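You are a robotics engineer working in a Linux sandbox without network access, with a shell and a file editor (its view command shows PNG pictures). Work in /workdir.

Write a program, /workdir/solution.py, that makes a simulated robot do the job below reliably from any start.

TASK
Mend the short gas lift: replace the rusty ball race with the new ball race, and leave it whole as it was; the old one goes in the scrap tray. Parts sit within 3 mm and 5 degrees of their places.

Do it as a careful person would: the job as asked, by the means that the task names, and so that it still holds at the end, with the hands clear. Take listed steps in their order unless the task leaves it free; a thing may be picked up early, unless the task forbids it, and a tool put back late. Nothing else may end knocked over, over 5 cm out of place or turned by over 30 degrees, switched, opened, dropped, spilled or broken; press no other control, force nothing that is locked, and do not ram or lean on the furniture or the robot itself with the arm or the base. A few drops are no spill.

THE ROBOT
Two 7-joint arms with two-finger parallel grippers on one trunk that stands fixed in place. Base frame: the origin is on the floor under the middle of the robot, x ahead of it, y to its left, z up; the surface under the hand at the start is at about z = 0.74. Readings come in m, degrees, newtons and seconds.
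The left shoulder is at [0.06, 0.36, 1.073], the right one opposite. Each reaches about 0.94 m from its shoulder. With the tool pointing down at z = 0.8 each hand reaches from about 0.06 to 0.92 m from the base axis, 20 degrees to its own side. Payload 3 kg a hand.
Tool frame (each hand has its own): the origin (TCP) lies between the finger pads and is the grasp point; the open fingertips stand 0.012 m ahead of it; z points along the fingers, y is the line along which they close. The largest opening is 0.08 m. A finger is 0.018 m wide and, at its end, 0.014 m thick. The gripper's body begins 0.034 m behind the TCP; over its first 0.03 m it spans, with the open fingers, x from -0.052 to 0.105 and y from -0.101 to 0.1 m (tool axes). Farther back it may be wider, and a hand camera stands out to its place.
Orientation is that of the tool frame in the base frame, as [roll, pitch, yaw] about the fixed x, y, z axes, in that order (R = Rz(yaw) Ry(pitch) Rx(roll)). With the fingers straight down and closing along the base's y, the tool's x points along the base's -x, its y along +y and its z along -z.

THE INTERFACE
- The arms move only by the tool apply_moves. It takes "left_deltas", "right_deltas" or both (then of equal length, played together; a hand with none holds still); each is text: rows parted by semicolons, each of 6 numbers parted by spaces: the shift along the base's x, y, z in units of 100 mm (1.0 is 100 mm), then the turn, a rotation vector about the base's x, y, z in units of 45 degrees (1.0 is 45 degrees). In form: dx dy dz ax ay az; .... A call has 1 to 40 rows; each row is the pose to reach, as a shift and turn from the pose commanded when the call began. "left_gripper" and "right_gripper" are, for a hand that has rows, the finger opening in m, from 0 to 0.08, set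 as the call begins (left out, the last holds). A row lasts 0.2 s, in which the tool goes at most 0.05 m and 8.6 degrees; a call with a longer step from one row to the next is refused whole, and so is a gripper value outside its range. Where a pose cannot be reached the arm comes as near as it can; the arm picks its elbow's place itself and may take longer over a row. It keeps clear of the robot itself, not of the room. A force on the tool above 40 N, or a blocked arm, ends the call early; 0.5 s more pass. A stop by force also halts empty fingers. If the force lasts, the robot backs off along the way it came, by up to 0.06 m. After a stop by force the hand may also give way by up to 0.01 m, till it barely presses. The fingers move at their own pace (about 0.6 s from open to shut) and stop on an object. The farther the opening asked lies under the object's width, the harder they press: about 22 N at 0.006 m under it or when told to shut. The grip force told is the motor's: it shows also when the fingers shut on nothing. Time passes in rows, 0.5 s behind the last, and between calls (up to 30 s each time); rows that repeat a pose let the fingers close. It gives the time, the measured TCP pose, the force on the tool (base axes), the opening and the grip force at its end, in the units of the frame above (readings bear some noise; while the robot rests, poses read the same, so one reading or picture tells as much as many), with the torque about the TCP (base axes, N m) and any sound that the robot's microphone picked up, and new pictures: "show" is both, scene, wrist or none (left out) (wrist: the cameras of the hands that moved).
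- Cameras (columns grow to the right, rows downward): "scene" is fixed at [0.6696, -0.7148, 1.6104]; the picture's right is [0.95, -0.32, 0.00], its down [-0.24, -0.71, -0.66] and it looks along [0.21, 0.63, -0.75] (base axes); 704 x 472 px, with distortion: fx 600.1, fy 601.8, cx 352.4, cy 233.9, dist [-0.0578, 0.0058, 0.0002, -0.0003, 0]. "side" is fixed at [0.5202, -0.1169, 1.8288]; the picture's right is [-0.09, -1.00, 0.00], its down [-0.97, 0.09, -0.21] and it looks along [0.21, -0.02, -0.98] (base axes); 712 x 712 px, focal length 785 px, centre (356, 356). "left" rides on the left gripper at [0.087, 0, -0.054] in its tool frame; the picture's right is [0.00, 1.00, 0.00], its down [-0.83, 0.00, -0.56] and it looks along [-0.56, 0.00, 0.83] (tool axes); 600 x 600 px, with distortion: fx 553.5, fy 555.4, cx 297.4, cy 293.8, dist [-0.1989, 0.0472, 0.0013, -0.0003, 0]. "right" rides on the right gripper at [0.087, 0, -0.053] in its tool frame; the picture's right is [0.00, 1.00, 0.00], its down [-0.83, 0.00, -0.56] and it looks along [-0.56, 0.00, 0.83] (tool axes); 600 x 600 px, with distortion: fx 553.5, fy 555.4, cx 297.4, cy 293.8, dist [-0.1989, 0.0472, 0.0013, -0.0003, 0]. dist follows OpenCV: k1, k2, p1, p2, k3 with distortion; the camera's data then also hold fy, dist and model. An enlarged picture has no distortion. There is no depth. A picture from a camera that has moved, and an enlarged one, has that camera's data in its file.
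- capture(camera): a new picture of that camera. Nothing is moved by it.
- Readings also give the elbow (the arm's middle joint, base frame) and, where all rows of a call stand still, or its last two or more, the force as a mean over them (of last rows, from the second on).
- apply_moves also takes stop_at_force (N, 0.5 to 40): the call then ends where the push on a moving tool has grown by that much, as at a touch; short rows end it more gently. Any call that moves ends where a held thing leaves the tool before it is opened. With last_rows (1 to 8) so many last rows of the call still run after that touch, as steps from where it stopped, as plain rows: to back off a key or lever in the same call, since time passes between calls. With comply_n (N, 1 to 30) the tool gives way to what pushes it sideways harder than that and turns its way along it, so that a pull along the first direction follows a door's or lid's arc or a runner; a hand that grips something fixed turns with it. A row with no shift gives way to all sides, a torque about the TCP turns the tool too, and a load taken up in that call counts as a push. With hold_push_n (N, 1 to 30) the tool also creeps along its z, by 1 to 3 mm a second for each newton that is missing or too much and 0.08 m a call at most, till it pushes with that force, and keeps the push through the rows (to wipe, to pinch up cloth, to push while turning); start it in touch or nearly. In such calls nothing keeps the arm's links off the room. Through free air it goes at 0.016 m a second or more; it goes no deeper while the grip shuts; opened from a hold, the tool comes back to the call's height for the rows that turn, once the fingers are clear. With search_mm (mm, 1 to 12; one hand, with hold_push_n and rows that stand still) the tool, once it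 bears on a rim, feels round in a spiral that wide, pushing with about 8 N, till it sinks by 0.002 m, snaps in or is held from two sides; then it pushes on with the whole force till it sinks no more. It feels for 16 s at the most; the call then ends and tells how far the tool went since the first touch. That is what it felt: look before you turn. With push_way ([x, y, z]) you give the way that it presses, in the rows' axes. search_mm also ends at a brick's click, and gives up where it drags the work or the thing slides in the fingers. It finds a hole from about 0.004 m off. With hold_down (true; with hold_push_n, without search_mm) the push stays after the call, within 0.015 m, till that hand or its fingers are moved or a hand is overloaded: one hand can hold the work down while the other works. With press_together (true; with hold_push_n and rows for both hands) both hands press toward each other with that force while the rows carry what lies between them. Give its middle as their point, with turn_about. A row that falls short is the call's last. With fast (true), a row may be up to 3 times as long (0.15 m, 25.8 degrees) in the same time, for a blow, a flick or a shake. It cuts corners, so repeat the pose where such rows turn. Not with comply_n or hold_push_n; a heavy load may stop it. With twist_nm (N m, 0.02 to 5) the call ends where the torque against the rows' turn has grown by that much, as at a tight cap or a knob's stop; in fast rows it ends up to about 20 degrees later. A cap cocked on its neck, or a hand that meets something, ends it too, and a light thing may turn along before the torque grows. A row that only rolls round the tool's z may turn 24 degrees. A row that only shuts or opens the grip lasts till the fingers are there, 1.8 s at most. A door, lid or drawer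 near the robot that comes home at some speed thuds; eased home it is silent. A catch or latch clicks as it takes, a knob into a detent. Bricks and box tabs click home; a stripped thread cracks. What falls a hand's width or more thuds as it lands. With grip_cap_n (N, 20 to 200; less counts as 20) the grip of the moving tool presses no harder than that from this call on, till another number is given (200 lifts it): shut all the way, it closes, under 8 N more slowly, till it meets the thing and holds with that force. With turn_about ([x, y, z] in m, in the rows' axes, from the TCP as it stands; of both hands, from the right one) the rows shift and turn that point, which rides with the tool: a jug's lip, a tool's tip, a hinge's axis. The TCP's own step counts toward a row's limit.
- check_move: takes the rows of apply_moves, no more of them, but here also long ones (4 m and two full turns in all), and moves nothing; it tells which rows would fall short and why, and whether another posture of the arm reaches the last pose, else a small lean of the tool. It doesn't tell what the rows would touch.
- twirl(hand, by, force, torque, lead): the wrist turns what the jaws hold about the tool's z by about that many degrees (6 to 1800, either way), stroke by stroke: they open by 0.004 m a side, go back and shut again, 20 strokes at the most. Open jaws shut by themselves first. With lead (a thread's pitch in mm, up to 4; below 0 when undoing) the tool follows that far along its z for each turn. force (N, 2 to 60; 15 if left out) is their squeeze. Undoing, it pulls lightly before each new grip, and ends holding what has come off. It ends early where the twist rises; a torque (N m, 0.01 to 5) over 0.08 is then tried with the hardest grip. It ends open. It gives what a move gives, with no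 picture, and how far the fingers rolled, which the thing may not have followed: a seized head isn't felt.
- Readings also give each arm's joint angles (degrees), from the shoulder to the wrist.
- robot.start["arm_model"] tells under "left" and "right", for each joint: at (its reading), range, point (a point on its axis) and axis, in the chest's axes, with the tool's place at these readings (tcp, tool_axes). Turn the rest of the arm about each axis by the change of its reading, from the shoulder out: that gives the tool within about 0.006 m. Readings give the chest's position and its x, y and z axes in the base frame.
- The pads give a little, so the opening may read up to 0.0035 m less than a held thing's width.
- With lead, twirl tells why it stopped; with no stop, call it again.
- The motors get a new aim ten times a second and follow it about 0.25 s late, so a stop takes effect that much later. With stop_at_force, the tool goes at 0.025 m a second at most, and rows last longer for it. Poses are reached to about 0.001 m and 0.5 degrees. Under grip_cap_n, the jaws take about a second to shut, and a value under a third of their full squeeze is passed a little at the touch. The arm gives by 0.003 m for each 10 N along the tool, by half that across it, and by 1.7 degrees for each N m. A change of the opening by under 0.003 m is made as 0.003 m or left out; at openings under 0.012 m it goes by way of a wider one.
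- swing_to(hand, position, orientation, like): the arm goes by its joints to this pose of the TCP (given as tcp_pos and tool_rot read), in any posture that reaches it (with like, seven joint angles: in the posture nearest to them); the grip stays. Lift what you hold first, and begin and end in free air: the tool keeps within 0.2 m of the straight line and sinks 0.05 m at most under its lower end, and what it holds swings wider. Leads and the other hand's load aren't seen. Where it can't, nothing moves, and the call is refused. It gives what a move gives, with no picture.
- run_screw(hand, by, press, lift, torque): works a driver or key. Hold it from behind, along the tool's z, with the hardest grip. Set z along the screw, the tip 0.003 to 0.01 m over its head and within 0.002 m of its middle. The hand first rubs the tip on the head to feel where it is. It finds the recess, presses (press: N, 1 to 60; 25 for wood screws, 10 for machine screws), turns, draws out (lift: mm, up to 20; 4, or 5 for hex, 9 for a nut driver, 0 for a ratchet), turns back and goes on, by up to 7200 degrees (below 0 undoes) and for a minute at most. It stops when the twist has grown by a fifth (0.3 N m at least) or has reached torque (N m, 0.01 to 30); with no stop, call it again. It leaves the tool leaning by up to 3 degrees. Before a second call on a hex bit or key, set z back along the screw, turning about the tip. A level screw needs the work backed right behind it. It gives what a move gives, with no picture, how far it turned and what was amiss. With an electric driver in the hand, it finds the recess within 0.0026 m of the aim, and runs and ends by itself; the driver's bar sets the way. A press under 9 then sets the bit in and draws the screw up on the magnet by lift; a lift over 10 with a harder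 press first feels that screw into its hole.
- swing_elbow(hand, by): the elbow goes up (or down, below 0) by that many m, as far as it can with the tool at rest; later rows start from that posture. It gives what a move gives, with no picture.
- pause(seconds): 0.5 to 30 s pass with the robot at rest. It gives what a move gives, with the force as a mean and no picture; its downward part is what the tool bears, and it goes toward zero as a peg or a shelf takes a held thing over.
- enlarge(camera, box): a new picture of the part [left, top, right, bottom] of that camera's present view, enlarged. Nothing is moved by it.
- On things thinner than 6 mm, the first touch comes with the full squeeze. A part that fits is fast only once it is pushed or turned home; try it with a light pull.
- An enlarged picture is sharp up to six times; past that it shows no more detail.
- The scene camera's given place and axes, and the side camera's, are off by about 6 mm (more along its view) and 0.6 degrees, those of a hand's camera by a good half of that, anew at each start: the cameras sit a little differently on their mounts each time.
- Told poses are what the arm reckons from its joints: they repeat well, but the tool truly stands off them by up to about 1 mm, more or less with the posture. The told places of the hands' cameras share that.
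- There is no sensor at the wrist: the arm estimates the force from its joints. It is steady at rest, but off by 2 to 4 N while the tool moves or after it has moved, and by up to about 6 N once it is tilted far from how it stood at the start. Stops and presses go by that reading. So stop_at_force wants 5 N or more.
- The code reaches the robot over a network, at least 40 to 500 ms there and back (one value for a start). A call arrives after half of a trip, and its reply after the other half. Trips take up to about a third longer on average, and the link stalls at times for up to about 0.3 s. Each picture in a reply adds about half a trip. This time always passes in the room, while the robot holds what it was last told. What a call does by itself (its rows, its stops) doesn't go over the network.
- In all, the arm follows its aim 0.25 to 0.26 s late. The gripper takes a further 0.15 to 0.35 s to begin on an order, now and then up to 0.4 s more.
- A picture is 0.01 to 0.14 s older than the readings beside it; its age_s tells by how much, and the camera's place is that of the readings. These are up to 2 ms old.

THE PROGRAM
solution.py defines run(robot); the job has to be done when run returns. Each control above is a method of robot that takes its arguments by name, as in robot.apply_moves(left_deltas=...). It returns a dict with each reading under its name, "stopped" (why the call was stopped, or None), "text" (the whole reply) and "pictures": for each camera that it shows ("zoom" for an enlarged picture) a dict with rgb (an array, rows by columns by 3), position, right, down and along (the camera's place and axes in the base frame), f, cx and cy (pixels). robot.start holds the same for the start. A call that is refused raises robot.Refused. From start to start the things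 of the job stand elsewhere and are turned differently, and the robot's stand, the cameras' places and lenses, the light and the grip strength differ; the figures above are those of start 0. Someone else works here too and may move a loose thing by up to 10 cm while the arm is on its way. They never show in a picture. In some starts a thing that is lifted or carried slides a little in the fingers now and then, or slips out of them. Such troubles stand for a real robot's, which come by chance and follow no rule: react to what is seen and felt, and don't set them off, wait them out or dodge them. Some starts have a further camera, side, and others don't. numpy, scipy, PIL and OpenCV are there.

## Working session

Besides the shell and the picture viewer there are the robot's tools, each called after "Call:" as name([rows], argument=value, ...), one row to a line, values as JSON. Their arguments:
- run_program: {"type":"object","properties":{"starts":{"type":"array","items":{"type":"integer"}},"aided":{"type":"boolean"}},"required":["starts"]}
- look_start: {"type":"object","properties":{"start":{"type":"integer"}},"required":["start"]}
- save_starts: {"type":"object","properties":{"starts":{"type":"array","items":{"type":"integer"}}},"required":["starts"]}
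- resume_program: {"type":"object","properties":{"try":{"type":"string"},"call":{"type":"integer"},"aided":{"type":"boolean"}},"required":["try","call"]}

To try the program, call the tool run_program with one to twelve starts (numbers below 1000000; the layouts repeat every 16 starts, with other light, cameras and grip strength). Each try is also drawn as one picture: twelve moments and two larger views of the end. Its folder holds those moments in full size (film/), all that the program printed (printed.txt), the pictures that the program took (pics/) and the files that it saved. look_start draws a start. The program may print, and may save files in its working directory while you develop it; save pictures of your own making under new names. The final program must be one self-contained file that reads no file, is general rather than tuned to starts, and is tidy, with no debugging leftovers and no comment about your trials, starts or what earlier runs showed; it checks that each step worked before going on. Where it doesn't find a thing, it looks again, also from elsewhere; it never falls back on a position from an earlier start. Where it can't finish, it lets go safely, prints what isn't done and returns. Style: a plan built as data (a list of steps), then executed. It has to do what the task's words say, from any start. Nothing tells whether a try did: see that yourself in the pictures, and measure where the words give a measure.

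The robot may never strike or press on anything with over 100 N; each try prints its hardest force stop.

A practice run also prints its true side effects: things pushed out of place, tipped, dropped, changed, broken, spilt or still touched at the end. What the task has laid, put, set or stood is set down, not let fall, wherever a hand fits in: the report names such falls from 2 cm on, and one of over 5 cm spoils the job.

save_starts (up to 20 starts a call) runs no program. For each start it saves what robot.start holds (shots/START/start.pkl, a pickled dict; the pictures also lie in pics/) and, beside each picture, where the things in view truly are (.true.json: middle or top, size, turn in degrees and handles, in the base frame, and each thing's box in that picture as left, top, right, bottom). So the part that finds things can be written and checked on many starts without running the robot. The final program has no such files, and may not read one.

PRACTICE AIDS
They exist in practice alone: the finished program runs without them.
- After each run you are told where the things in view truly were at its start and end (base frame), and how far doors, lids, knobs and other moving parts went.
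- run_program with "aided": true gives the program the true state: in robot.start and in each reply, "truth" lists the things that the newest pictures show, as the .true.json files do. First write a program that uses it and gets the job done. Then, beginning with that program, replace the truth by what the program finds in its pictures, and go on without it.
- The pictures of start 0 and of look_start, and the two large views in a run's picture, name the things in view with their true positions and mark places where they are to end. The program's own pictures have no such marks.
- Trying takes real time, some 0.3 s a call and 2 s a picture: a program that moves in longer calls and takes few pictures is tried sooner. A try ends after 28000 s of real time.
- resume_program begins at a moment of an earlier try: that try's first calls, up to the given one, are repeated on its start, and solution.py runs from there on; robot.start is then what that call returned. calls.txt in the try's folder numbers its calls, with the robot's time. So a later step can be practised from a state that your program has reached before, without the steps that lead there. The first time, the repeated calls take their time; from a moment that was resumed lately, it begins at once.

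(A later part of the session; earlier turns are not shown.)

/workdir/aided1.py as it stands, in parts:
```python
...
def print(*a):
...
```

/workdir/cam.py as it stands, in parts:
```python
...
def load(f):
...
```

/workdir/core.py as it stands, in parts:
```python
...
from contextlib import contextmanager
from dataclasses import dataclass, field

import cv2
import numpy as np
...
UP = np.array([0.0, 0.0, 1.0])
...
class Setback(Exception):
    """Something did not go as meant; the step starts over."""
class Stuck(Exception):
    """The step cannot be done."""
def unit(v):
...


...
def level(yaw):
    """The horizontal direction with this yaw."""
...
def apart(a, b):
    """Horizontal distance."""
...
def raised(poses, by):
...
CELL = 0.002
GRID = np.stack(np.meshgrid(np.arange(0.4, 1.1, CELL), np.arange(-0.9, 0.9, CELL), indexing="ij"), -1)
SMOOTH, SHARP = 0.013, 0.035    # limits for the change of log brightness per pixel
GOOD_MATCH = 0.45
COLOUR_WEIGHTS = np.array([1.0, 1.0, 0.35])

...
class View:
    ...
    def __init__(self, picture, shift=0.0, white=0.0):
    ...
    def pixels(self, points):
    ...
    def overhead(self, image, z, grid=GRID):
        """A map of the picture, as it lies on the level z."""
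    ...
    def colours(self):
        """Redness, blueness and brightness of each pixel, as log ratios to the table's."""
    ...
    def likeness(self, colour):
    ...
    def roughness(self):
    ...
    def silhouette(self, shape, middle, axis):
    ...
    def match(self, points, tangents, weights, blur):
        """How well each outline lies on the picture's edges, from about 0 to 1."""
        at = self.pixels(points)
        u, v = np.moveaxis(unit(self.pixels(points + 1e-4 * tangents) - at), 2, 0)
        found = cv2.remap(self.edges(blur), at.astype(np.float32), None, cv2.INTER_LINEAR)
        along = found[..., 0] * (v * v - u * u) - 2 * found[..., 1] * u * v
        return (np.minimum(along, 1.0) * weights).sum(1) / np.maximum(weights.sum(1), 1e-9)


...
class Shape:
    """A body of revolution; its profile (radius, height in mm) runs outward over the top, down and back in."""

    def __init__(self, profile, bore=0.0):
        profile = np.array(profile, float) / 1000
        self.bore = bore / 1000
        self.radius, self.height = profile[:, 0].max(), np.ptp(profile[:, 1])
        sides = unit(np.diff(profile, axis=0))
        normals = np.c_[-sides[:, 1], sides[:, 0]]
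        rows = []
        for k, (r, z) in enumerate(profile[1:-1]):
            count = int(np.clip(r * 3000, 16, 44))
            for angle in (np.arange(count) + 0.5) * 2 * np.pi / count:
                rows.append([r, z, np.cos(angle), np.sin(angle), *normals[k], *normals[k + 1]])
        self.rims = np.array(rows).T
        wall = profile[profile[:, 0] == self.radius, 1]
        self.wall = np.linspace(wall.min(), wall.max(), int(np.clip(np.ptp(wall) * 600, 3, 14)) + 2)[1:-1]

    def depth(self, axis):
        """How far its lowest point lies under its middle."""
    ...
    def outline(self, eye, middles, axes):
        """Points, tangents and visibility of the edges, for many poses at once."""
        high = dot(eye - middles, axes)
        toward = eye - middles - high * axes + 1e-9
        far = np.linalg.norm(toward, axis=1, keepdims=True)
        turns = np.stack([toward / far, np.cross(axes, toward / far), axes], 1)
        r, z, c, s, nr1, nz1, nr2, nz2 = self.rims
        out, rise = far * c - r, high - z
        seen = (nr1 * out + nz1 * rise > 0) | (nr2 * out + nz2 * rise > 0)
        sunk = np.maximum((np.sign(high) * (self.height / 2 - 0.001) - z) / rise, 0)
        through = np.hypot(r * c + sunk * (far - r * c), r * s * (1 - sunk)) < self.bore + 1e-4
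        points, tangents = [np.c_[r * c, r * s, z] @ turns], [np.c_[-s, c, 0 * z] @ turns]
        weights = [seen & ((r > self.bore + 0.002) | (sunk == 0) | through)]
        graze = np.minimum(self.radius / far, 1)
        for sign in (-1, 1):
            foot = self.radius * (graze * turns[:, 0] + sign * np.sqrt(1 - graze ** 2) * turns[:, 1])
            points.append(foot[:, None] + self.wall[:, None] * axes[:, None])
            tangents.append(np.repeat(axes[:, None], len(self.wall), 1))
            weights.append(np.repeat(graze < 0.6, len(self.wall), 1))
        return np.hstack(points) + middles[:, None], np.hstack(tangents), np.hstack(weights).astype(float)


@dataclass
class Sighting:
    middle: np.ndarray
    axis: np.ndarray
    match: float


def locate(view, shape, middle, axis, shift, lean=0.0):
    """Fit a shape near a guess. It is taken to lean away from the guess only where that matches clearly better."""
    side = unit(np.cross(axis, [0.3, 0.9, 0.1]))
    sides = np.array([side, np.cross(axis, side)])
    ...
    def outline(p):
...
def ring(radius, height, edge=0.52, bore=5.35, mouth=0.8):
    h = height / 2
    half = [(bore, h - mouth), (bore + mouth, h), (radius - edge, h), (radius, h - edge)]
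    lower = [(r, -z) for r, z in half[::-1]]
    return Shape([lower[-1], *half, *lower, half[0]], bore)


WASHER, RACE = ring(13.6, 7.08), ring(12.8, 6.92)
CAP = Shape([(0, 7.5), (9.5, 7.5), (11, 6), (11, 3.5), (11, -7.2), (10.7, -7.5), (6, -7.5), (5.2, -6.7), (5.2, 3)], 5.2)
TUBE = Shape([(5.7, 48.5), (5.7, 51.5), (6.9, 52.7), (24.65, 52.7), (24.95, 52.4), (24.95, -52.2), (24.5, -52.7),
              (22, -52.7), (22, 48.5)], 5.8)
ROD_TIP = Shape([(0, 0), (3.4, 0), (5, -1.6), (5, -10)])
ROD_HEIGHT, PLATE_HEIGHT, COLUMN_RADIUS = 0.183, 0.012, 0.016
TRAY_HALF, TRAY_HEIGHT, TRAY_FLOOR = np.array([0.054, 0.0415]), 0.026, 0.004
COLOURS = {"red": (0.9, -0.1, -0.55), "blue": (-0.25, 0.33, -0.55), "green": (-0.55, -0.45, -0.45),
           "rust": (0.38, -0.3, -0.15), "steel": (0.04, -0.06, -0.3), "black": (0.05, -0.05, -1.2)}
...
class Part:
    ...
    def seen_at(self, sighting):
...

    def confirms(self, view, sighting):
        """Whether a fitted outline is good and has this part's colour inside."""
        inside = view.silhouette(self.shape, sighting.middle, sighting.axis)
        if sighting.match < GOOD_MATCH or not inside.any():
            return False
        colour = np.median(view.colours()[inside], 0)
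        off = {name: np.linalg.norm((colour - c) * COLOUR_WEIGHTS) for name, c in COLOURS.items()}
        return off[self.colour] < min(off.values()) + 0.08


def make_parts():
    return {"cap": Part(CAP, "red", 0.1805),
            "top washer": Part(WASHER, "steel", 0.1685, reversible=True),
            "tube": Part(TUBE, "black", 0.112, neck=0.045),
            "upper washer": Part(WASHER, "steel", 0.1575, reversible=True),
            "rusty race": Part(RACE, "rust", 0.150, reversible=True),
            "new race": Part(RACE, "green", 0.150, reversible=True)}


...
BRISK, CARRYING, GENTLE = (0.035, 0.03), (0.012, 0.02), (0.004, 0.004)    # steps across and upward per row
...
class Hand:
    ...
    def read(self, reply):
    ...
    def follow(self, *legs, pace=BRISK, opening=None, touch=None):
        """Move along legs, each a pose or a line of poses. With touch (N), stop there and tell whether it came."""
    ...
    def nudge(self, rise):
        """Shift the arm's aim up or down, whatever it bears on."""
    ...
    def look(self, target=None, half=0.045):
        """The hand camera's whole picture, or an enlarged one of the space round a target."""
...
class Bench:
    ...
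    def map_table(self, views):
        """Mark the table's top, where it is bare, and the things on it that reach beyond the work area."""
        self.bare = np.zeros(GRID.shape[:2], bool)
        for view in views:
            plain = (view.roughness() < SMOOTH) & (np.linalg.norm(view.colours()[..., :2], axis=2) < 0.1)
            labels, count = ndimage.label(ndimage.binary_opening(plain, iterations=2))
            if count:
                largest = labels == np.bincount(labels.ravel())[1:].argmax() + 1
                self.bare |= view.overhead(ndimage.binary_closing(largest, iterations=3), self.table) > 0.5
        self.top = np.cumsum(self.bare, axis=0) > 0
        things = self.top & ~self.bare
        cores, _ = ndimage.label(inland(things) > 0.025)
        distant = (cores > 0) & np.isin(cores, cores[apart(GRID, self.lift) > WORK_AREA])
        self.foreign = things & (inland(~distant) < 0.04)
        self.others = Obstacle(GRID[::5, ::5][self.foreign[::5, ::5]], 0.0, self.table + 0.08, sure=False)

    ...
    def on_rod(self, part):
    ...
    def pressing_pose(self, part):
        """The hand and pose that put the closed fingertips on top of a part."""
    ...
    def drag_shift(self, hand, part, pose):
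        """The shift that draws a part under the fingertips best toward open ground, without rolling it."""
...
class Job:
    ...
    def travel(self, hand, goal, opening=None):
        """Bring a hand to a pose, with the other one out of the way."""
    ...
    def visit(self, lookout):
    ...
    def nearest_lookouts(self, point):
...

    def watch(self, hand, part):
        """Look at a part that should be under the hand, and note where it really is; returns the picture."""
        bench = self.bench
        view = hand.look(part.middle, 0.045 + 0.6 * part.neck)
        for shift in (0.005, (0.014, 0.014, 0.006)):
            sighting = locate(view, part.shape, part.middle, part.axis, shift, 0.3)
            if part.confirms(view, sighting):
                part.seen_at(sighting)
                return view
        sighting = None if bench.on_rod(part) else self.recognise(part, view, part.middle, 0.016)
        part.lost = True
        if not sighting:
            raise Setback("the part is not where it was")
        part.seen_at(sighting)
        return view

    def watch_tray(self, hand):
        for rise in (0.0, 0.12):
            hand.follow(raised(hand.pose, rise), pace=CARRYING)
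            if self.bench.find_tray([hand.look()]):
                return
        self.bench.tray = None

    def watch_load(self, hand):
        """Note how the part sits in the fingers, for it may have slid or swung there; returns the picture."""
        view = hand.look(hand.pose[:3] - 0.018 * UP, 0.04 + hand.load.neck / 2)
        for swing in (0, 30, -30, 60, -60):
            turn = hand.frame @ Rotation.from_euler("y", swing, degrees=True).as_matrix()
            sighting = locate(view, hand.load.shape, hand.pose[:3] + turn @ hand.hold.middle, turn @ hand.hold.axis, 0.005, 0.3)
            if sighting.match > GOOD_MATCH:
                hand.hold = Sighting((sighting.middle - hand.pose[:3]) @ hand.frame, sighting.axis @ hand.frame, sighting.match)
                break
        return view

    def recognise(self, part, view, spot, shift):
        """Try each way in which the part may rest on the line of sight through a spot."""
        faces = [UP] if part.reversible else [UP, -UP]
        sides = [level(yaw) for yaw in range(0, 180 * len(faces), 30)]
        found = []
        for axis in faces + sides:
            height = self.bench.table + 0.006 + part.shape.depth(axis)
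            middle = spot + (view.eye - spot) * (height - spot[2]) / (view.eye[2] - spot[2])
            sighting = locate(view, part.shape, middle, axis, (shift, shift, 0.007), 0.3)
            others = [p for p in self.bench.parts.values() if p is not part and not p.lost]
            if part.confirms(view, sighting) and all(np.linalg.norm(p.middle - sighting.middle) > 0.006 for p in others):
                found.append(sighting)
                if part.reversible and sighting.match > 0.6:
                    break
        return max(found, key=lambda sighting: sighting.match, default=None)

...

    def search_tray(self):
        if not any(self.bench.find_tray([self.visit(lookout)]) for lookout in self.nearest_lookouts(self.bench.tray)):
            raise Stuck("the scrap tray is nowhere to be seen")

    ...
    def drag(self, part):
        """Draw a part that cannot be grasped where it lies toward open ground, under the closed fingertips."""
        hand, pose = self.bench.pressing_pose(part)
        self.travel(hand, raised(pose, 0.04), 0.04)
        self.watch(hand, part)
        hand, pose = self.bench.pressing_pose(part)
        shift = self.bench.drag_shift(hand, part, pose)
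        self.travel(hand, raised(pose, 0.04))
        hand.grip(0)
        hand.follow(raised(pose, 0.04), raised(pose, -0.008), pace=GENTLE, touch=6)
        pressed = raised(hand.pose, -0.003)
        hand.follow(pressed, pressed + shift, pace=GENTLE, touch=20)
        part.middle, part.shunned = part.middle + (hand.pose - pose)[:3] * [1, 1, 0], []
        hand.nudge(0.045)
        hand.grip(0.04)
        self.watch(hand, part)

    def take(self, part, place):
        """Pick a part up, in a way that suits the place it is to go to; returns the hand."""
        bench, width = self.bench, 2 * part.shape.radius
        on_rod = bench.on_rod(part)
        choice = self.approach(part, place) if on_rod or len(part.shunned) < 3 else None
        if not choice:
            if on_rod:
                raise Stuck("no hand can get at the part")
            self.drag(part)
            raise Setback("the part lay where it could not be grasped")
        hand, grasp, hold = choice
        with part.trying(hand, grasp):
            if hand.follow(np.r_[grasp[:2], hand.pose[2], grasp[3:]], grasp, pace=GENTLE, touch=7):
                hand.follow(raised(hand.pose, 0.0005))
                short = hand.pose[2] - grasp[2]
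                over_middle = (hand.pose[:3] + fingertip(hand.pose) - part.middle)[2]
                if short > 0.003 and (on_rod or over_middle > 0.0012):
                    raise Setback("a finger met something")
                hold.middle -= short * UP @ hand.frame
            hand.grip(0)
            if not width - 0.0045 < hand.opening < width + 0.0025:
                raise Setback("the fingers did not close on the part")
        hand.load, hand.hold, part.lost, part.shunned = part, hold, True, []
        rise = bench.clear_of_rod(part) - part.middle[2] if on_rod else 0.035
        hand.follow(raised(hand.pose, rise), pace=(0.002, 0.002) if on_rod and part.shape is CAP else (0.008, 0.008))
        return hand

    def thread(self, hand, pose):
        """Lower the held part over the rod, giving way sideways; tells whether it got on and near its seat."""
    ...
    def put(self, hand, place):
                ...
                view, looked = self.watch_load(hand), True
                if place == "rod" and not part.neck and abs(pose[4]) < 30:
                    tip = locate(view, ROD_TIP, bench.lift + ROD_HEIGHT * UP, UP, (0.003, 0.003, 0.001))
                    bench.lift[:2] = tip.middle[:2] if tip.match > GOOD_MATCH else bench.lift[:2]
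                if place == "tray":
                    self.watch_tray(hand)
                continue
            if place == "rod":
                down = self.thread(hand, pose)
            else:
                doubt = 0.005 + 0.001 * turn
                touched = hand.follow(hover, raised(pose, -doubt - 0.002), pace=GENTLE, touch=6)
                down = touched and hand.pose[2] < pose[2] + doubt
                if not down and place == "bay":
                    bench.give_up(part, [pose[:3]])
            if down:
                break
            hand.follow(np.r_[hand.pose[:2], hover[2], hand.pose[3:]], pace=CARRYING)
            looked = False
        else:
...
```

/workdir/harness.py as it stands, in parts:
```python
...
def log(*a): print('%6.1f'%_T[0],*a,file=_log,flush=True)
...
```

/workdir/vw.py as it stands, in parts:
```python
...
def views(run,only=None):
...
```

```bash
cd /workdir && python3 - <<'E'
s=open('core.py').read()
def rep(a,b,n=1):
    global s
    assert s.count(a)==n,(s.count(a),a)
    s=s.replace(a,b)
rep("GOOD_MATCH = 0.45\n","GOOD_MATCH, FAIR_MATCH = 0.45, 0.35    # of an outline found anew, and of one found where it was expected\n")
rep('''        """How well each outline lies on the picture's edges, from about 0 to 1."""
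        at = self.pixels(points)
''','''        """How well each outline lies on the picture's edges, from about 0 to 1; some of it may be out of the picture."""
        at = self.pixels(points)
        inside = weights * ((at > 0) & (at < self.rgb.shape[1::-1])).all(2)
''')
rep('''        return (np.minimum(along, 1.0) * weights).sum(1) / np.maximum(weights.sum(1), 1e-9)''',
    '''        return (np.minimum(along, 1.0) * inside).sum(1) / np.maximum(inside.sum(1), 0.7 * weights.sum(1) + 1e-9)''')
rep('''    def __init__(self, profile, bore=0.0):
        profile = np.array(profile, float) / 1000
        self.bore = bore / 1000
''','''    def __init__(self, profile):
        profile = np.array(profile, float) / 1000
        self.bores = [profile[half, 0].min() for half in (profile[:, 1] >= 0, profile[:, 1] < 0)]
''')
rep('''        self.rims = np.array(rows).T
''','''        self.rims = np.array(rows).T
        self.inner = np.minimum(self.rims[4], self.rims[6]) < 0
''')
rep('''        through = np.hypot(r * c + sunk * (far - r * c), r * s * (1 - sunk)) < self.bore + 1e-4
''','''        through = np.hypot(r * c + sunk * (far - r * c), r * s * (1 - sunk)) < np.where(high > 0, *self.bores) + 1e-4
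''')
rep("weights = [seen & ((r > self.bore + 0.002) | (sunk == 0) | through)]","weights = [seen & (~self.inner | (sunk == 0) | through)]")
rep('''        return np.hstack(points) + middles[:, None], np.hstack(tangents), np.hstack(weights).astype(float)
''','''        return np.hstack(points) + middles[:, None], np.hstack(tangents), np.hstack(weights).astype(float)

    def shows_an_end(self, view, sighting):
        sight = view.eye - sighting.middle
        return abs(sight @ sighting.axis) - self.height / 2 > 0.2 * np.linalg.norm(sight)

    def wrong_way_round(self, view, sighting):
        """Whether the bore in the end that is in sight is clearly that of the other end."""
        both = self.outline(view.eye, np.array([sighting.middle] * 2), np.array([sighting.axis, -sighting.axis]))
        points, tangents, weights = (values[:, np.flatnonzero(self.inner)] for values in both)
        this, other = np.where(weights.any(1), view.match(points, tangents, weights, 2.5), 0.2)
        return self.shows_an_end(view, sighting) and other > this + 0.08
''')
rep("return Shape([lower[-1], *half, *lower, half[0]], bore)","return Shape([lower[-1], *half, *lower, half[0]])")
rep("(5.2, -6.7), (5.2, 3)], 5.2)","(5.2, -6.7), (5.2, 3)])")
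rep('''(24.95, -52.2), (24.5, -52.7),
              (22, -52.7), (22, 48.5)], 5.8)''','''(24.95, -52.2), (23.7, -52.7),
              (17.7, -52.7), (14.7, -50), (14.7, -35)])''')
open('core.py','w').write(s)
E
cat > t17.py <<'E'
# offline: end test on all tube / cap views
from vw import *
import sys,glob
from multiprocessing import Pool
def ev(shape,view,s):
    both=shape.outline(view.eye,np.array([s.middle]*2),np.array([s.axis,-s.axis]))
    P,T,W=(x[:,np.flatnonzero(shape.inner)] for x in both)
    return np.where(W.any(1),view.match(P,T,W,2.5),0.2)
def one(run):
    D=pickle.load(open(f'runs/{run}/views.pkl','rb')); ids=[n for n,d in enumerate(D) if any(f[0] in('TUBE','CAP') and f[5]>.28 for f in d['fits'])]; del D
    V=views(run,ids); out=[]
    for n in ids:
        v=V[n]; V[n]=None; f=max((f for f in v.fits if f[0] in('TUBE','CAP')),key=lambda f:f[5]); shape=globals()[f[0]]
        t=[o for o in v.truth if o['name']==('outer tube' if f[0]=='TUBE' else 'retaining cap')]
        if not t or np.linalg.norm(np.array(t[0]['centre'])-f[3])>.008: continue
        s=locate(v,shape,f[3],f[4],.004,.2); tt=t[0].get('tilt',0); ang=np.degrees(np.arccos(s.axis[2]))
        e=ev(shape,v,s); truth='?' if 60<tt<120 else 'ok' if abs(tt-ang)<40 else 'FLIP'
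        out.append((run,n,f[0],truth,bool(shape.shows_an_end(v,s)),bool(shape.wrong_way_round(v,s)),e.round(2),round(f[5],2),round(s.match,2),np.linalg.norm(np.array(t[0]['centre'])-f[3])*1e3,np.linalg.norm(np.array(t[0]['centre'])-s.middle)*1e3))
    return out
if __name__=='__main__':
    runs=[r.split('/')[1] for p in sys.argv[1:] for r in sorted(glob.glob('runs/'+p))]
    R=sum(Pool(2).map(one,runs,1),[]); pickle.dump(R,open('/tmp/t17.pkl','wb'))
    for r in R:
        if r[3]!='ok' or r[5] or (r[4] and r[6][0]<r[6][1]+.08): print(*r[:9])
    for nm in('TUBE','CAP'):
        a=np.array([r[7:] for r in R if r[2]==nm and r[3]=='ok']); print(nm,len(a),a.mean(0),np.percentile(a[:,1],[0,5,50]))
E
export OMP_NUM_THREADS=1 OPENBLAS_NUM_THREADS=1; time timeout 570 python3 t17.py '011_start10[2468]' '011_start11[12]' '012_start11[45678]' '012_start12[0134]'
```

```text
011_start102 20 CAP ? True False [0.73 0.2 ] 0.62 0.66
011_start102 21 CAP ? True False [0.78 0.2 ] 0.66 0.66
011_start102 22 CAP ? True False [ 0.2  -0.01] 0.69 0.72
011_start102 23 CAP ? True False [0.2 0. ] 0.66 0.71
011_start106 22 TUBE ? True False [0.74 0.02] 0.6 0.66
011_start106 23 TUBE ? True False [ 0.8 -0. ] 0.64 0.75
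011_start112 21 TUBE ? True False [0.65 0.03] 0.6 0.8
011_start112 22 TUBE ? True False [0.72 0.01] 0.62 0.71
011_start112 23 TUBE ? True False [0.91 0.01] 0.51 0.8
011_start112 25 TUBE ? False False [0.97 0.98] 0.67 0.69
012_start114 13 CAP ? True False [0.8 0.2] 0.64 0.64
012_start114 14 CAP ? True False [0.2  0.02] 0.62 0.62
012_start114 15 CAP ? True False [0.2  0.02] 0.33 0.36
012_start114 16 CAP ? True False [ 0.2  -0.02] 0.43 0.65
012_start114 17 CAP ? True False [0.2  0.02] 0.69 0.69
012_start115 22 TUBE ? True False [0.6  0.06] 0.58 0.66
012_start115 23 TUBE ? True False [0.6  0.05] 0.54 0.63
012_start115 24 TUBE ? True False [0.68 0.05] 0.51 0.66
012_start115 59 CAP ? False False [0.67 0.2 ] 0.52 0.52
012_start115 60 CAP ? False False [0.2  0.23] 0.53 0.59
012_start115 61 CAP ? True False [0.2 0. ] 0.67 0.69
012_start115 62 CAP ? True False [0.2  0.01] 0.72 0.78
012_start117 47 TUBE ? False False [-0.13 -0.23] 0.54 0.67
012_start117 48 TUBE ? True False [0.64 0.03] 0.53 0.62
012_start117 49 TUBE ? True False [0.73 0.  ] 0.61 0.71
012_start118 21 TUBE ? False False [-0.4  -0.21] 0.57 0.55
012_start118 22 TUBE ? True True [-0.07  0.66] 0.55 0.63
012_start118 23 TUBE ? True True [0.12 0.56] 0.45 0.58
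012_start118 24 TUBE FLIP True True [0.07 0.63] 0.43 0.57
012_start118 25 TUBE FLIP True True [-0.11  0.47] 0.55 0.55
012_start118 55 TUBE FLIP True True [0.06 0.73] 0.56 0.65
012_start118 56 TUBE FLIP True True [0.16 0.76] 0.6 0.72
012_start118 57 TUBE FLIP True True [0.15 0.71] 0.59 0.69
012_start118 58 TUBE FLIP True True [0.2  0.72] 0.6 0.71
012_start118 59 TUBE FLIP True True [0.14 0.69] 0.56 0.67
012_start118 60 TUBE FLIP True True [0.14 0.7 ] 0.58 0.69
012_start118 61 TUBE FLIP True True [0.1  0.74] 0.54 0.68
012_start118 62 TUBE FLIP True True [0.15 0.73] 0.58 0.68
012_start118 63 TUBE FLIP True True [0.12 0.73] 0.57 0.67
012_start118 64 TUBE FLIP True True [0.11 0.74] 0.58 0.68
012_start118 65 TUBE FLIP True True [0.12 0.71] 0.55 0.65
012_start118 66 TUBE FLIP True True [0.06 0.72] 0.56 0.66
012_start118 67 TUBE FLIP True True [0.11 0.73] 0.57 0.68
012_start118 68 TUBE FLIP True True [0.04 0.74] 0.55 0.65
012_start118 69 TUBE FLIP True True [0.08 0.71] 0.55 0.65
012_start118 70 TUBE FLIP True True [0.06 0.68] 0.52 0.61
012_start118 71 TUBE FLIP True True [0.05 0.71] 0.54 0.62
012_start118 72 TUBE FLIP True True [0.03 0.71] 0.53 0.62
012_start118 73 TUBE FLIP True True [0.03 0.7 ] 0.54 0.62
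012_start118 74 TUBE FLIP True True [-0.    0.73] 0.52 0.61
012_start118 75 TUBE FLIP True True [0.01 0.71] 0.53 0.62
012_start118 76 TUBE FLIP True True [0.04 0.71] 0.54 0.63
012_start118 77 TUBE FLIP True True [0.03 0.74] 0.54 0.62
012_start118 78 TUBE FLIP True True [0.07 0.73] 0.53 0.62
012_start118 79 TUBE FLIP True True [0.04 0.68] 0.53 0.62
012_start118 80 TUBE FLIP True True [-0.02  0.7 ] 0.53 0.62
012_start118 81 TUBE FLIP True True [0.05 0.69] 0.54 0.64
012_start118 82 TUBE FLIP True True [-0.02  0.69] 0.51 0.6
012_start118 83 TUBE FLIP True True [-0.    0.68] 0.52 0.61
012_start118 84 TUBE FLIP True True [0.02 0.73] 0.52 0.61
012_start118 85 TUBE FLIP True True [0.07 0.72] 0.52 0.61
012_start118 86 TUBE FLIP True True [0.02 0.74] 0.53 0.62
012_start118 87 TUBE FLIP True True [0.06 0.72] 0.49 0.58
012_start118 88 TUBE FLIP True True [0.02 0.73] 0.54 0.62
012_start118 89 TUBE FLIP True True [0.01 0.68] 0.53 0.62
012_start118 90 TUBE FLIP True True [0.04 0.72] 0.54 0.63
012_start118 91 TUBE FLIP True True [0.06 0.72] 0.54 0.63
012_start118 92 TUBE FLIP True True [-0.01  0.72] 0.51 0.61
012_start118 93 TUBE FLIP True True [0.03 0.71] 0.52 0.61
012_start118 94 TUBE FLIP True True [0.05 0.69] 0.5 0.59
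012_start118 95 TUBE FLIP True True [-0.    0.72] 0.51 0.6
012_start118 96 TUBE FLIP True True [0.03 0.72] 0.52 0.62
012_start118 97 TUBE FLIP True True [-0.01  0.71] 0.5 0.62
012_start118 98 TUBE FLIP True True [-0.    0.72] 0.53 0.63
012_start118 99 TUBE FLIP True True [0.08 0.71] 0.55 0.65
012_start118 100 TUBE FLIP True True [-0.02  0.71] 0.5 0.63
012_start118 101 TUBE FLIP True True [0.   0.72] 0.5 0.63
012_start118 102 TUBE FLIP True True [0.   0.71] 0.54 0.63
012_start118 103 TUBE FLIP True True [-0.03  0.69] 0.5 0.6
012_start118 104 TUBE FLIP True True [0.04 0.71] 0.52 0.61
012_start118 105 TUBE FLIP True True [0.02 0.71] 0.52 0.62
012_start118 106 TUBE FLIP True True [-0.01  0.71] 0.52 0.62
012_start118 107 TUBE FLIP True True [-0.01  0.71] 0.53 0.66
012_start118 108 TUBE FLIP True True [0.05 0.73] 0.56 0.66
012_start118 109 TUBE FLIP True True [-0.02  0.71] 0.53 0.63
012_start118 110 TUBE FLIP True True [-0.    0.71] 0.53 0.62
012_start118 111 TUBE FLIP True True [0.02 0.73] 0.53 0.63
012_start118 112 TUBE FLIP True True [0.01 0.7 ] 0.5 0.63
012_start118 113 TUBE FLIP True True [0.04 0.71] 0.53 0.63
012_start118 114 TUBE FLIP True True [-0.    0.69] 0.51 0.61
012_start118 115 TUBE FLIP True True [-0.    0.68] 0.54 0.63
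012_start118 116 TUBE FLIP True True [0.04 0.71] 0.54 0.64
012_start118 117 TUBE FLIP True True [0.01 0.69] 0.52 0.62
012_start118 118 TUBE FLIP True True [0.05 0.71] 0.55 0.64
012_start118 119 TUBE FLIP True True [0.02 0.7 ] 0.55 0.65
012_start118 120 TUBE FLIP True True [0.05 0.71] 0.54 0.63
012_start118 121 TUBE FLIP True True [-0.02  0.71] 0.54 0.63
012_start118 122 TUBE FLIP True True [0.02 0.72] 0.52 0.62
012_start118 123 TUBE FLIP True True [0.04 0.7 ] 0.54 0.64
012_start118 124 TUBE FLIP True True [-0.01  0.7 ] 0.53 0.63
012_start118 125 TUBE FLIP True True [0.   0.68] 0.53 0.63
012_start118 126 TUBE FLIP True True [0.01 0.67] 0.51 0.61
012_start118 127 TUBE FLIP True True [0.01 0.72] 0.52 0.61
012_start118 128 TUBE FLIP True True [0.   0.72] 0.5 0.59
012_start118 129 TUBE FLIP True True [0.05 0.76] 0.53 0.65
012_start120 64 TUBE ? False False [0.62 0.22] 0.6 0.66
012_start120 65 TUBE ? False False [-0.33 -0.23] 0.59 0.65
012_start120 68 TUBE ? True False [0.55 0.09] 0.57 0.62
012_start120 69 TUBE ? True False [0.65 0.  ] 0.52 0.6
012_start120 70 TUBE ? True False [0.59 0.01] 0.41 0.6
012_start121 24 TUBE ? False False [1. 1.] 0.68 0.69
012_start121 25 TUBE ? False False [-0.2  -0.18] 0.59 0.69
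012_start121 35 TUBE FLIP True True [0.2  0.54] 0.34 0.49
012_start121 38 TUBE FLIP True True [0.11 0.71] 0.38 0.52
012_start121 41 TUBE FLIP True True [0.15 0.53] 0.35 0.48
012_start121 44 TUBE FLIP True True [0.2  0.38] 0.33 0.49
012_start121 47 TUBE FLIP True True [0.24 0.63] 0.35 0.51
012_start121 50 TUBE FLIP True True [0.11 0.51] 0.36 0.51
012_start121 53 TUBE FLIP True True [0.2  0.71] 0.39 0.54
012_start121 56 TUBE FLIP True True [0.15 0.55] 0.37 0.48
012_start121 59 TUBE FLIP True True [0.22 0.67] 0.37 0.53
012_start123 13 CAP ? True False [0.69 0.2 ] 0.59 0.59
012_start123 44 TUBE ? False False [0.28 0.59] 0.61 0.49
012_start123 45 TUBE ? True True [-0.03  0.59] 0.47 0.55
012_start123 46 TUBE ? True True [0.11 0.69] 0.32 0.54
012_start123 47 TUBE FLIP True False [0.08 0.12] 0.33 0.52
012_start123 48 TUBE FLIP True True [0.02 0.82] 0.31 0.52
012_start123 49 TUBE FLIP True True [0.05 0.43] 0.32 0.5
012_start123 50 TUBE FLIP True True [0.03 0.81] 0.31 0.53
012_start123 51 TUBE FLIP True True [0.07 0.8 ] 0.32 0.54
012_start123 52 TUBE FLIP True True [0.03 0.8 ] 0.32 0.54
012_start123 53 TUBE FLIP True True [0.04 0.61] 0.31 0.49
012_start123 54 TUBE FLIP True False [0.09 0.12] 0.32 0.52
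012_start123 55 TUBE FLIP True False [0.11 0.15] 0.32 0.52
012_start123 56 TUBE FLIP True False [0.1  0.16] 0.31 0.52
012_start123 57 TUBE FLIP True True [0.03 0.79] 0.32 0.53
012_start123 58 TUBE FLIP True True [0.06 0.81] 0.29 0.51
012_start123 59 TUBE FLIP True True [0.03 0.77] 0.3 0.5
012_start123 60 TUBE FLIP True True [0.05 0.8 ] 0.31 0.52
012_start123 61 TUBE FLIP True True [0.06 0.78] 0.32 0.53
012_start123 62 TUBE FLIP True True [0.08 0.77] 0.32 0.53
012_start123 63 TUBE FLIP True True [0.07 0.77] 0.31 0.52
012_start123 64 TUBE FLIP True True [0.11 0.69] 0.3 0.55
012_start123 65 TUBE FLIP True True [0.06 0.74] 0.3 0.51
012_start123 66 TUBE FLIP True True [0.06 0.76] 0.29 0.49
012_start123 67 TUBE FLIP True True [0.11 0.77] 0.31 0.56
012_start123 68 TUBE FLIP True True [0.05 0.75] 0.3 0.52
012_start123 69 TUBE FLIP True True [0.08 0.76] 0.3 0.5
012_start123 70 TUBE FLIP True True [0.11 0.66] 0.3 0.54
012_start123 71 TUBE FLIP True True [0.06 0.77] 0.31 0.52
012_start123 72 TUBE FLIP True True [0.11 0.65] 0.31 0.58
012_start123 73 TUBE FLIP True True [0.04 0.54] 0.3 0.49
012_start123 74 TUBE FLIP True True [0.05 0.77] 0.31 0.52
012_start123 75 TUBE FLIP True True [0.04 0.77] 0.31 0.51
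012_start123 76 TUBE FLIP True True [0.03 0.78] 0.29 0.49
012_start123 77 TUBE FLIP True True [0.05 0.77] 0.31 0.51
012_start123 78 TUBE FLIP True True [0.07 0.16] 0.31 0.51
012_start123 79 TUBE FLIP True False [0.09 0.15] 0.31 0.51
012_start123 80 TUBE FLIP True True [0.04 0.74] 0.3 0.51
012_start123 81 TUBE FLIP True True [0.03 0.75] 0.29 0.49
012_start123 82 TUBE FLIP True True [0.06 0.19] 0.3 0.39
012_start123 83 TUBE FLIP True True [0.07 0.77] 0.31 0.52
012_start123 84 TUBE FLIP True False [0.1  0.17] 0.3 0.51
012_start123 85 TUBE FLIP True True [0.11 0.76] 0.3 0.58
012_start123 86 TUBE FLIP True True [0.05 0.77] 0.31 0.53
012_start123 87 TUBE FLIP True True [0.07 0.77] 0.3 0.5
012_start123 88 TUBE FLIP True True [0.03 0.76] 0.29 0.5
012_start123 89 TUBE FLIP True True [0.04 0.14] 0.3 0.48
012_start123 90 TUBE FLIP True False [0.07 0.14] 0.3 0.49
012_start123 91 TUBE FLIP True True [0.06 0.79] 0.3 0.51
012_start123 92 TUBE FLIP True False [0.08 0.14] 0.3 0.5
012_start123 93 TUBE FLIP True True [0.03 0.81] 0.29 0.51
012_start123 94 TUBE FLIP True True [0.11 0.59] 0.28 0.56
012_start123 95 TUBE FLIP True True [0.08 0.17] 0.3 0.49
012_start123 96 TUBE FLIP True True [0.02 0.79] 0.32 0.53
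012_start123 97 TUBE FLIP True True [0.07 0.8 ] 0.31 0.53
012_start123 98 TUBE FLIP True True [0.02 0.79] 0.28 0.51
012_start123 99 TUBE FLIP True True [0.1  0.64] 0.32 0.57
012_start123 100 TUBE FLIP True True [0.04 0.78] 0.3 0.5
012_start123 101 TUBE FLIP True True [0.08 0.76] 0.3 0.51
012_start123 102 TUBE FLIP True False [0.08 0.15] 0.29 0.5
012_start123 103 TUBE FLIP True True [0.08 0.67] 0.29 0.56
012_start123 104 TUBE FLIP True True [0.05 0.79] 0.31 0.52
012_start123 105 TUBE FLIP True True [0.02 0.81] 0.31 0.52
012_start123 106 TUBE FLIP True True [0.06 0.79] 0.32 0.53
012_start123 107 TUBE FLIP True False [0.11 0.16] 0.3 0.5
012_start123 108 TUBE FLIP True True [0.04 0.78] 0.3 0.51
012_start123 109 TUBE FLIP True True [0.06 0.77] 0.31 0.52
012_start123 110 TUBE FLIP True False [0.07 0.14] 0.31 0.52
012_start123 111 TUBE FLIP True False [0.14 0.13] 0.3 0.41
012_start123 112 TUBE FLIP True True [0.04 0.79] 0.31 0.51
012_start123 113 TUBE FLIP True True [0.04 0.18] 0.32 0.53
012_start124 21 TUBE ? True False [0.64 0.07] 0.65 0.73
012_start124 22 TUBE ? True False [ 0.83 -0.02] 0.67 0.8
012_start124 23 TUBE ? True False [ 0.92 -0.  ] 0.52 0.83
TUBE 88 [0.5795 0.7114 1.6328 1.6092] [0.61  0.63  0.705]
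CAP 82 [0.6177 0.6228 1.0268 1.0315] [0.49   0.5205 0.62  ]
real	1m58.081s
user	3m22.053s
sys	0m1.883s
```

```bash
cd /workdir && python3 - <<'E'
s=open('core.py').read()
def rep(a,b,n=1):
    global s
    assert s.count(a)==n,(s.count(a),a)
    s=s.replace(a,b)
def between(a,b,new):
    global s
    i=s.index(a); j=s.index(b,i); s=s[:i]+new+s[j:]
rep("from dataclasses import dataclass, field\n","from dataclasses import dataclass, field\nfrom itertools import chain, islice\n")
rep("ROD_TIP = Shape(","COLUMN = Shape([(0, 92), (16, 92), (16, -92), (0, -92)])\nROD_TIP = Shape(")
rep("ROD_HEIGHT, PLATE_HEIGHT, COLUMN_RADIUS = 0.183, 0.012, 0.016","ROD_HEIGHT, PLATE_HEIGHT = 0.183, 0.012")
rep("COLUMN_RADIUS","COLUMN.radius")
between("    def confirms(self, view, sighting):","\n\ndef make_parts","""    def fit(self, view, middle, axis, shift):
        \"\"\"Fit the part near a guess, turning it end for end if the bore in sight says so.\"\"\"
        sighting = locate(view, self.shape, middle, axis, shift, 0.3)
        if not self.reversible and self.shape.wrong_way_round(view, sighting):
            sighting = locate(view, self.shape, sighting.middle, -sighting.axis, 0.003, 0.15)
        return sighting

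    def has_colour(self, view, sighting):
        inside = view.silhouette(self.shape, sighting.middle, sighting.axis)
        if not inside.any():
            return False
        colour = np.median(view.colours()[inside], 0)
        off = {name: np.linalg.norm((colour - c) * COLOUR_WEIGHTS) for name, c in COLOURS.items()}
        return off[self.colour] < min(off.values()) + 0.08

    def best_of(self, view, sightings, enough):
        \"\"\"The best sighting with the part's colour inside, if any is fair; none is tried after one that is enough.\"\"\"
        best, least = None, FAIR_MATCH
        for sighting in sightings:
            if sighting.match > least and self.has_colour(view, sighting):
                best, least = sighting, sighting.match + 0.02
                if sighting.match > enough:
                    break
        return best
""")
rep("GOOD_MATCH, FAIR_MATCH = 0.45, 0.35    # of an outline found anew, and of one found where it was expected\n",
    "FAIR_MATCH, GOOD_MATCH, CLEAR_MATCH = 0.35, 0.45, 0.62\n")
between("    def watch(self, hand, part):","    def watch_tray","""    def watch(self, hand, part):
        \"\"\"Look at a part that should be under the hand, and note where it really is; returns the picture.\"\"\"
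        view = hand.look(part.middle, 0.045 + 0.6 * part.neck)
        as_expected = (part.fit(view, part.middle, part.axis, shift) for shift in (0.005, (0.014, 0.014, 0.006)))
        otherwise = () if self.bench.on_rod(part) else self.resting_fits(part, view, part.middle, 0.016)
        sighting = part.best_of(view, chain(as_expected, otherwise), GOOD_MATCH)
        if not sighting:
            part.lost = True
            raise Setback("the part is not where it was")
        part.seen_at(sighting)
        return view

""")
rep("sighting = locate(view, hand.load.shape, hand.pose[:3] + turn @ hand.hold.middle, turn @ hand.hold.axis, 0.005, 0.3)",
    "sighting = hand.load.fit(view, hand.pose[:3] + turn @ hand.hold.middle, turn @ hand.hold.axis, 0.005)")
between("    def recognise(self","    def search_tray","""    def resting_fits(self, part, view, spot, shift):
        \"\"\"Good fits for the ways in which the part may rest on the line of sight through a spot: flat, lying, leaning.\"\"\"
        others = [other.middle - view.eye for other in self.bench.parts.values() if other is not part and not other.lost]
        lying = [level(yaw) for yaw in range(0, 180, 30)]
        leaning = [unit(level(yaw) + UP) for yaw in range(0, 360, 45)]
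        for axis in [UP, *lying, *leaning]:
            height = self.bench.table + 0.006 + part.shape.depth(axis)
            middle = spot + (view.eye - spot) * (height - spot[2]) / (view.eye[2] - spot[2])
            sighting = part.fit(view, middle, axis, (shift, shift, 0.007))
            sight = unit(sighting.middle - view.eye)
            is_another = any(np.linalg.norm(np.cross(other, sight)) < 0.008 for other in others)
            if sighting.match > GOOD_MATCH and part.shape.shows_an_end(view, sighting) and not is_another:
                yield sighting

    def rod_fits(self, part, view):
        \"\"\"Fits for a part that is on the rod: in its seat, or caught higher up.\"\"\"
        for height in np.arange(part.seat + 0.003, part.seat + 0.045, 0.01):
            yield part.fit(view, self.bench.lift + height * UP, UP, (0.004, 0.004, 0.005))

    def suspects(self, part, lookout, view):
        \"\"\"Scores and spots in a lookout's picture that have new edges and the part's colour, the likeliest first.\"\"\"
        bench = self.bench
        known = view.silhouette(COLUMN, bench.lift + COLUMN.height / 2 * UP, UP)
        for other in bench.parts.values():
            if other is not part and not other.lost:
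                known |= view.silhouette(other.shape, other.middle, other.axis)
        edges = (view.roughness() > SHARP) & ~ndimage.binary_dilation(known, iterations=5)
        size = max(part.shape.radius, part.shape.height / 3)
        height = bench.table + size / 2
        fresh, old, tint = (cv2.GaussianBlur(view.overhead(image, height), (0, 0), 0.7 * size / CELL)
                            for image in (edges & ~lookout.known_edges, edges, view.likeness(COLOURS[part.colour])))
        score = (0.85 * fresh + 0.15 * old * ~bench.foreign) * (0.15 + tint) * size / 0.013
        while score.max() > 0:
            spot = np.r_[GRID.reshape(-1, 2)[score.argmax()], height]
            yield score.max(), spot
            score *= apart(GRID, spot) > 2 * size

    def search(self, part):
        \"\"\"Look for a lost part from one lookout after another, first for clear signs of it and then for faint ones.\"\"\"
        self.hands[0].read(self.robot.pause(seconds=2))
        by_the_rod = part.middle is not None and apart(part.middle, self.bench.lift) < 0.04
        for least, most in ((0.12, 3), (0.03, 6)):
            for number, lookout in enumerate(self.nearest_lookouts(part.middle)):
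                hand, view, sighting = lookout.hand, self.visit(lookout), None
                if by_the_rod and number < 3:
                    closer = hand.look(self.bench.lift + (part.seat + 0.015) * UP, 0.035 + part.neck)
                    sighting = part.best_of(closer, self.rod_fits(part, closer), CLEAR_MATCH)
                for score, spot in islice(self.suspects(part, lookout, view), most):
                    if not sighting and score > least:
                        closer = hand.look(spot, 0.035 + 1.5 * part.neck)
                        fits = self.resting_fits(part, closer, spot, 0.012 + part.neck / 3)
                        sighting = part.best_of(closer, fits, CLEAR_MATCH)
                if sighting:
                    part.seen_at(sighting)
                    return
        raise Stuck("the part is nowhere to be seen")

""")
between("        hand, pose = self.bench.pressing_pose(part)\n        self.travel(hand, raised(pose, 0.04), 0.04)","    def take(self",
"""        hand, pose = self.bench.pressing_pose(part)
        self.travel(hand, raised(pose, 0.05), 0.0)
        self.watch(hand, part)
        hand, pose = self.bench.pressing_pose(part)
        shift = self.bench.drag_shift(hand, part, pose)
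        self.travel(hand, raised(pose, 0.05), 0.0)
        hand.follow(raised(pose, -0.008), pace=GENTLE, touch=6)
        pressed = raised(hand.pose, -0.003)
        hand.follow(pressed, pressed + shift, pace=GENTLE, touch=20)
        part.middle, part.shunned = part.middle + (hand.pose - pose)[:3] * [1, 1, 0], []
        hand.nudge(0.055)
        self.watch(hand, part)

""")
rep('''                down = self.thread(hand, pose)
''','''                down = self.thread(hand, pose)
                if not down and turn > 2:
                    place = "bay"
''')
rep("self.table + 0.08, sure=False)","self.table + 0.15, sure=False)")
open('core.py','w').write(s)
E
python3 -c "import core"; cat t12.py; grep -n "ROD_TIP" harness.py | cut -c1-100
```

```text
# offline: play the whole plan's grasps and releases from survey views, print costs
from vw import *
import glob,sys
class R: pass
for run in sorted(glob.glob(sys.argv[1])):
    n=int(run.split('start')[1])%16
    V=[v for v in views(run[5:]) if v.dist.any()][:8]
    r=R(); r.start=pickle.load(open(f'shots/{n}/start.pkl','rb')); job=Job(r); b=job.bench
    b.find_lift(V); b.map_table(V); b.find_tray(V); b.find_new_race(V); b.bay(b.parts['tube'])
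    out=[]
    for _,f,*a in PLAN:
        if f is not Job.bring: continue
        p=b.parts[a[0]]; op=2*p.shape.radius+0.018
        h,g,hold=b.plan(p,a[1],op,[]); on=b.on_rod(p)
        c0=b.rate(h,g[None],op,b.obstacles(p,not on),b.clear_of_rod(p)-p.middle[2] if on else .04)[0]
        c,q=b.release(h,p,hold,a[1]); h.pose=q
        p.middle=q[:3]+frames(q)@hold.middle
        out.append('%s%d/%d>%d/%d:%.0f'%(h.side[0],g[3],g[4],q[3],q[4],c+c0))
    print(n,(b.parts['tube'].bay-b.lift)[:2].round(2),b.foreign[tuple(((b.lift[:2]+[.1,-.16]-GRID[0,0])/CELL).astype(int))],' '.join(out))
40:    t=time.process_time(); s=_locate(view,shape,middle,axis,shift,lean); nm=next(k for k in('WASH
43:    log('    fit v%d'%view.id,nm,s.middle,s.axis.round(2),'m %.2f'%s.match,'d',((s.middle-middle)
```

```bash
cd /workdir && cat > t18.py <<'E'
# offline: re-run recognition on the recorded close views of searches
from vw import *
import sys,glob,re
from multiprocessing import Pool
class B: table=.74; parts={}
class J: bench=B
def one(run):
    L=open(f'runs/{run}/log.txt').read().splitlines(); jobs={}; name=None; spot=None
    for l in L:
        if ' SEARCH ' in l: name=re.search(r'SEARCH ([a-z ]+) ',l).group(1)
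        if ' found ' in l: name=None
        if 'suspect v' in l: spot=np.array(re.search(r'\[([^\]]*)\]',l).group(1).split(),float)
        elif 'fit v' in l and name and spot is not None:
            jobs.setdefault(int(l.split('fit v')[1].split()[0]),(name,spot)); spot=None
    ids=list(jobs); ids=ids if len(ids)<=MAX else [ids[k] for k in sorted(set(np.linspace(0,len(ids)-1,MAX).astype(int)))]
    V=views(run,ids); out=[]
    for n in ids:
        v=V[n]; V[n]=None; name,spot=jobs[n]; p=make_parts()[name]
        s=p.best_of(v,Job.resting_fits(J,p,v,spot,.012+p.neck/3),CLEAR_MATCH)
        tn={'cap':'retaining cap','tube':'outer tube','new race':'ball race','rusty race':'rusty ball race'}.get(name,'thrust washer')
        c=[o for o in v.truth if o['name']==tn]
        ray=unit(spot-v.eye); off=min([np.linalg.norm(np.cross(np.array(o['centre'])-v.eye,ray)) for o in c if o['centre'][2]<.8],default=9)
        if s:
            o=min(c,key=lambda o:np.linalg.norm(o['centre']-s.middle)) if c else None
            out.append(f"{run} v{n} {name} m{s.match:.2f} ax{s.axis.round(2)} err {((s.middle-o['centre'])*1e3).round() if o else None} tilt {o and o.get('tilt')}")
        elif off<.025: out.append(f'{run} v{n} {name} MISSED off {off*1e3:.0f}')
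    print('\n'.join(out+[f'{run} {len(ids)} views']),flush=True)
MAX=10
if __name__=='__main__':
    runs=[r.split('/')[1] for p in sys.argv[1:] for r in sorted(glob.glob('runs/'+p))]
    Pool(2).map(one,runs,1)
E
export OMP_NUM_THREADS=1 OPENBLAS_NUM_THREADS=1; time timeout 570 python3 t18.py '012_start11[45789]' '012_start12[01345]' '011_start10[2578]' '011_start11[03]'
```

```text
012_start115 v22 tube m0.65 ax[-0.06  0.93  0.35] err [ 4.  1. -2.] tilt 69
012_start115 v56 cap m0.64 ax[ 0.  0. -1.] err [2. 2. 2.] tilt 180
012_start115 v68 rusty race m0.73 ax[0. 0. 1.] err [1. 3. 0.] tilt 0
012_start115 3 views
012_start117 v16 cap m0.68 ax[0. 0. 1.] err [-1.  0. -1.] tilt 0
012_start117 v47 tube MISSED off 24
012_start117 v55 top washer m0.70 ax[0. 0. 1.] err [-1. -1.  0.] tilt 0
012_start117 v67 rusty race m0.69 ax[0. 0. 1.] err [ 1.  1. -0.] tilt 0
012_start117 4 views
012_start118 v21 tube MISSED off 17
012_start118 v40 new race m0.75 ax[-0.09 -0.84  0.54] err [ 2. -2. -0.] tilt 58
012_start118 v42 new race MISSED off 4
012_start118 v44 new race m0.79 ax[-0.09 -0.84  0.53] err [ 2. -2. -0.] tilt 58
012_start118 4 views
012_start119 v30 upper washer m0.78 ax[-0.15 -0.16  0.98] err [-2. -3.  0.] tilt 167
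012_start119 v44 new race m0.73 ax[0. 0. 1.] err [-2. -2.  0.] tilt 0
012_start119 v68 rusty race m0.80 ax[0. 0. 1.] err [-0. -1. -2.] tilt 0
012_start119 5 views
012_start114 v13 cap m0.54 ax[-0.66  0.74 -0.13] err [ 2.  0. -3.] tilt 85
012_start114 10 views
012_start121 v24 tube MISSED off 14
012_start121 v31 tube m0.82 ax[ 0.  0. -1.] err [ 3. -2. -2.] tilt 180
012_start121 v34 tube m0.82 ax[-0.01 -0.   -1.  ] err [ 4. -1. -3.] tilt 180
012_start121 v37 tube m0.83 ax[-0. -0. -1.] err [ 3. -1. -1.] tilt 180
012_start121 v40 tube m0.83 ax[-0.01 -0.   -1.  ] err [ 4. -1. -2.] tilt 180
012_start121 v43 tube m0.83 ax[-0. -0. -1.] err [ 4. -1. -2.] tilt 180
012_start121 v46 tube m0.82 ax[ 0. -0. -1.] err [ 3. -1. -0.] tilt 180
012_start121 v49 tube m0.83 ax[-0. -0. -1.] err [ 4. -1. -2.] tilt 180
012_start121 v52 tube m0.83 ax[-0. -0. -1.] err [ 4. -1. -1.] tilt 180
012_start121 v58 tube m0.83 ax[-0.01 -0.   -1.  ] err [ 4. -1. -2.] tilt 180
012_start121 10 views
012_start123 v13 cap m0.47 ax[ 0.92 -0.37  0.09] err [ 5. -1. -3.] tilt 85
012_start123 v44 tube MISSED off 8
012_start123 2 views
012_start120 v31 upper washer m0.73 ax[0.   0.46 0.89] err [ 1. -1.  0.] tilt 27
012_start120 v64 tube MISSED off 25
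012_start120 v68 tube m0.62 ax[-1.  0.  0.] err [-1.  1. -2.] tilt 90
012_start120 v89 rusty race m0.60 ax[0. 0. 1.] err [-2.  1. -1.] tilt 0
012_start120 10 views
012_start125 v27 upper washer m0.74 ax[0. 0. 1.] err [ 2. -3.  2.] tilt 0
012_start125 1 views
012_start124 v21 tube m0.70 ax[-0.55 -0.83  0.09] err [-0. -0. -2.] tilt 85
012_start124 10 views
011_start102 v16 cap m0.68 ax[ 0.  0. -1.] err [-1.  3. -1.] tilt 180
011_start102 10 views
011_start107 1 views
011_start105 v26 upper washer m0.77 ax[0. 0. 1.] err [0. 4. 2.] tilt 0
011_start105 v30 upper washer m0.46 ax[ 0.01 -0.12  0.99] err [-12.   6.  16.] tilt 0
011_start105 v33 upper washer m0.77 ax[0. 0. 1.] err [0. 4. 2.] tilt 0
011_start105 v42 upper washer m0.73 ax[-0.    0.45  0.89] err [0. 3. 1.] tilt 28
011_start105 10 views
011_start108 10 views
011_start110 v18 top washer m0.76 ax[0. 0. 1.] err [1. 0. 2.] tilt 180
011_start110 10 views
011_start113 v27 upper washer m0.79 ax[0. 0. 1.] err [1. 1. 3.] tilt 0
011_start113 v34 upper washer m0.67 ax[0.55 0.83 0.  ] err [ 1.  0. -1.] tilt 90
011_start113 v45 upper washer m0.80 ax[0. 0. 1.] err [2. 1. 0.] tilt 0
011_start113 4 views
real	4m39.998s
user	9m7.553s
sys	0m0.914s
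```

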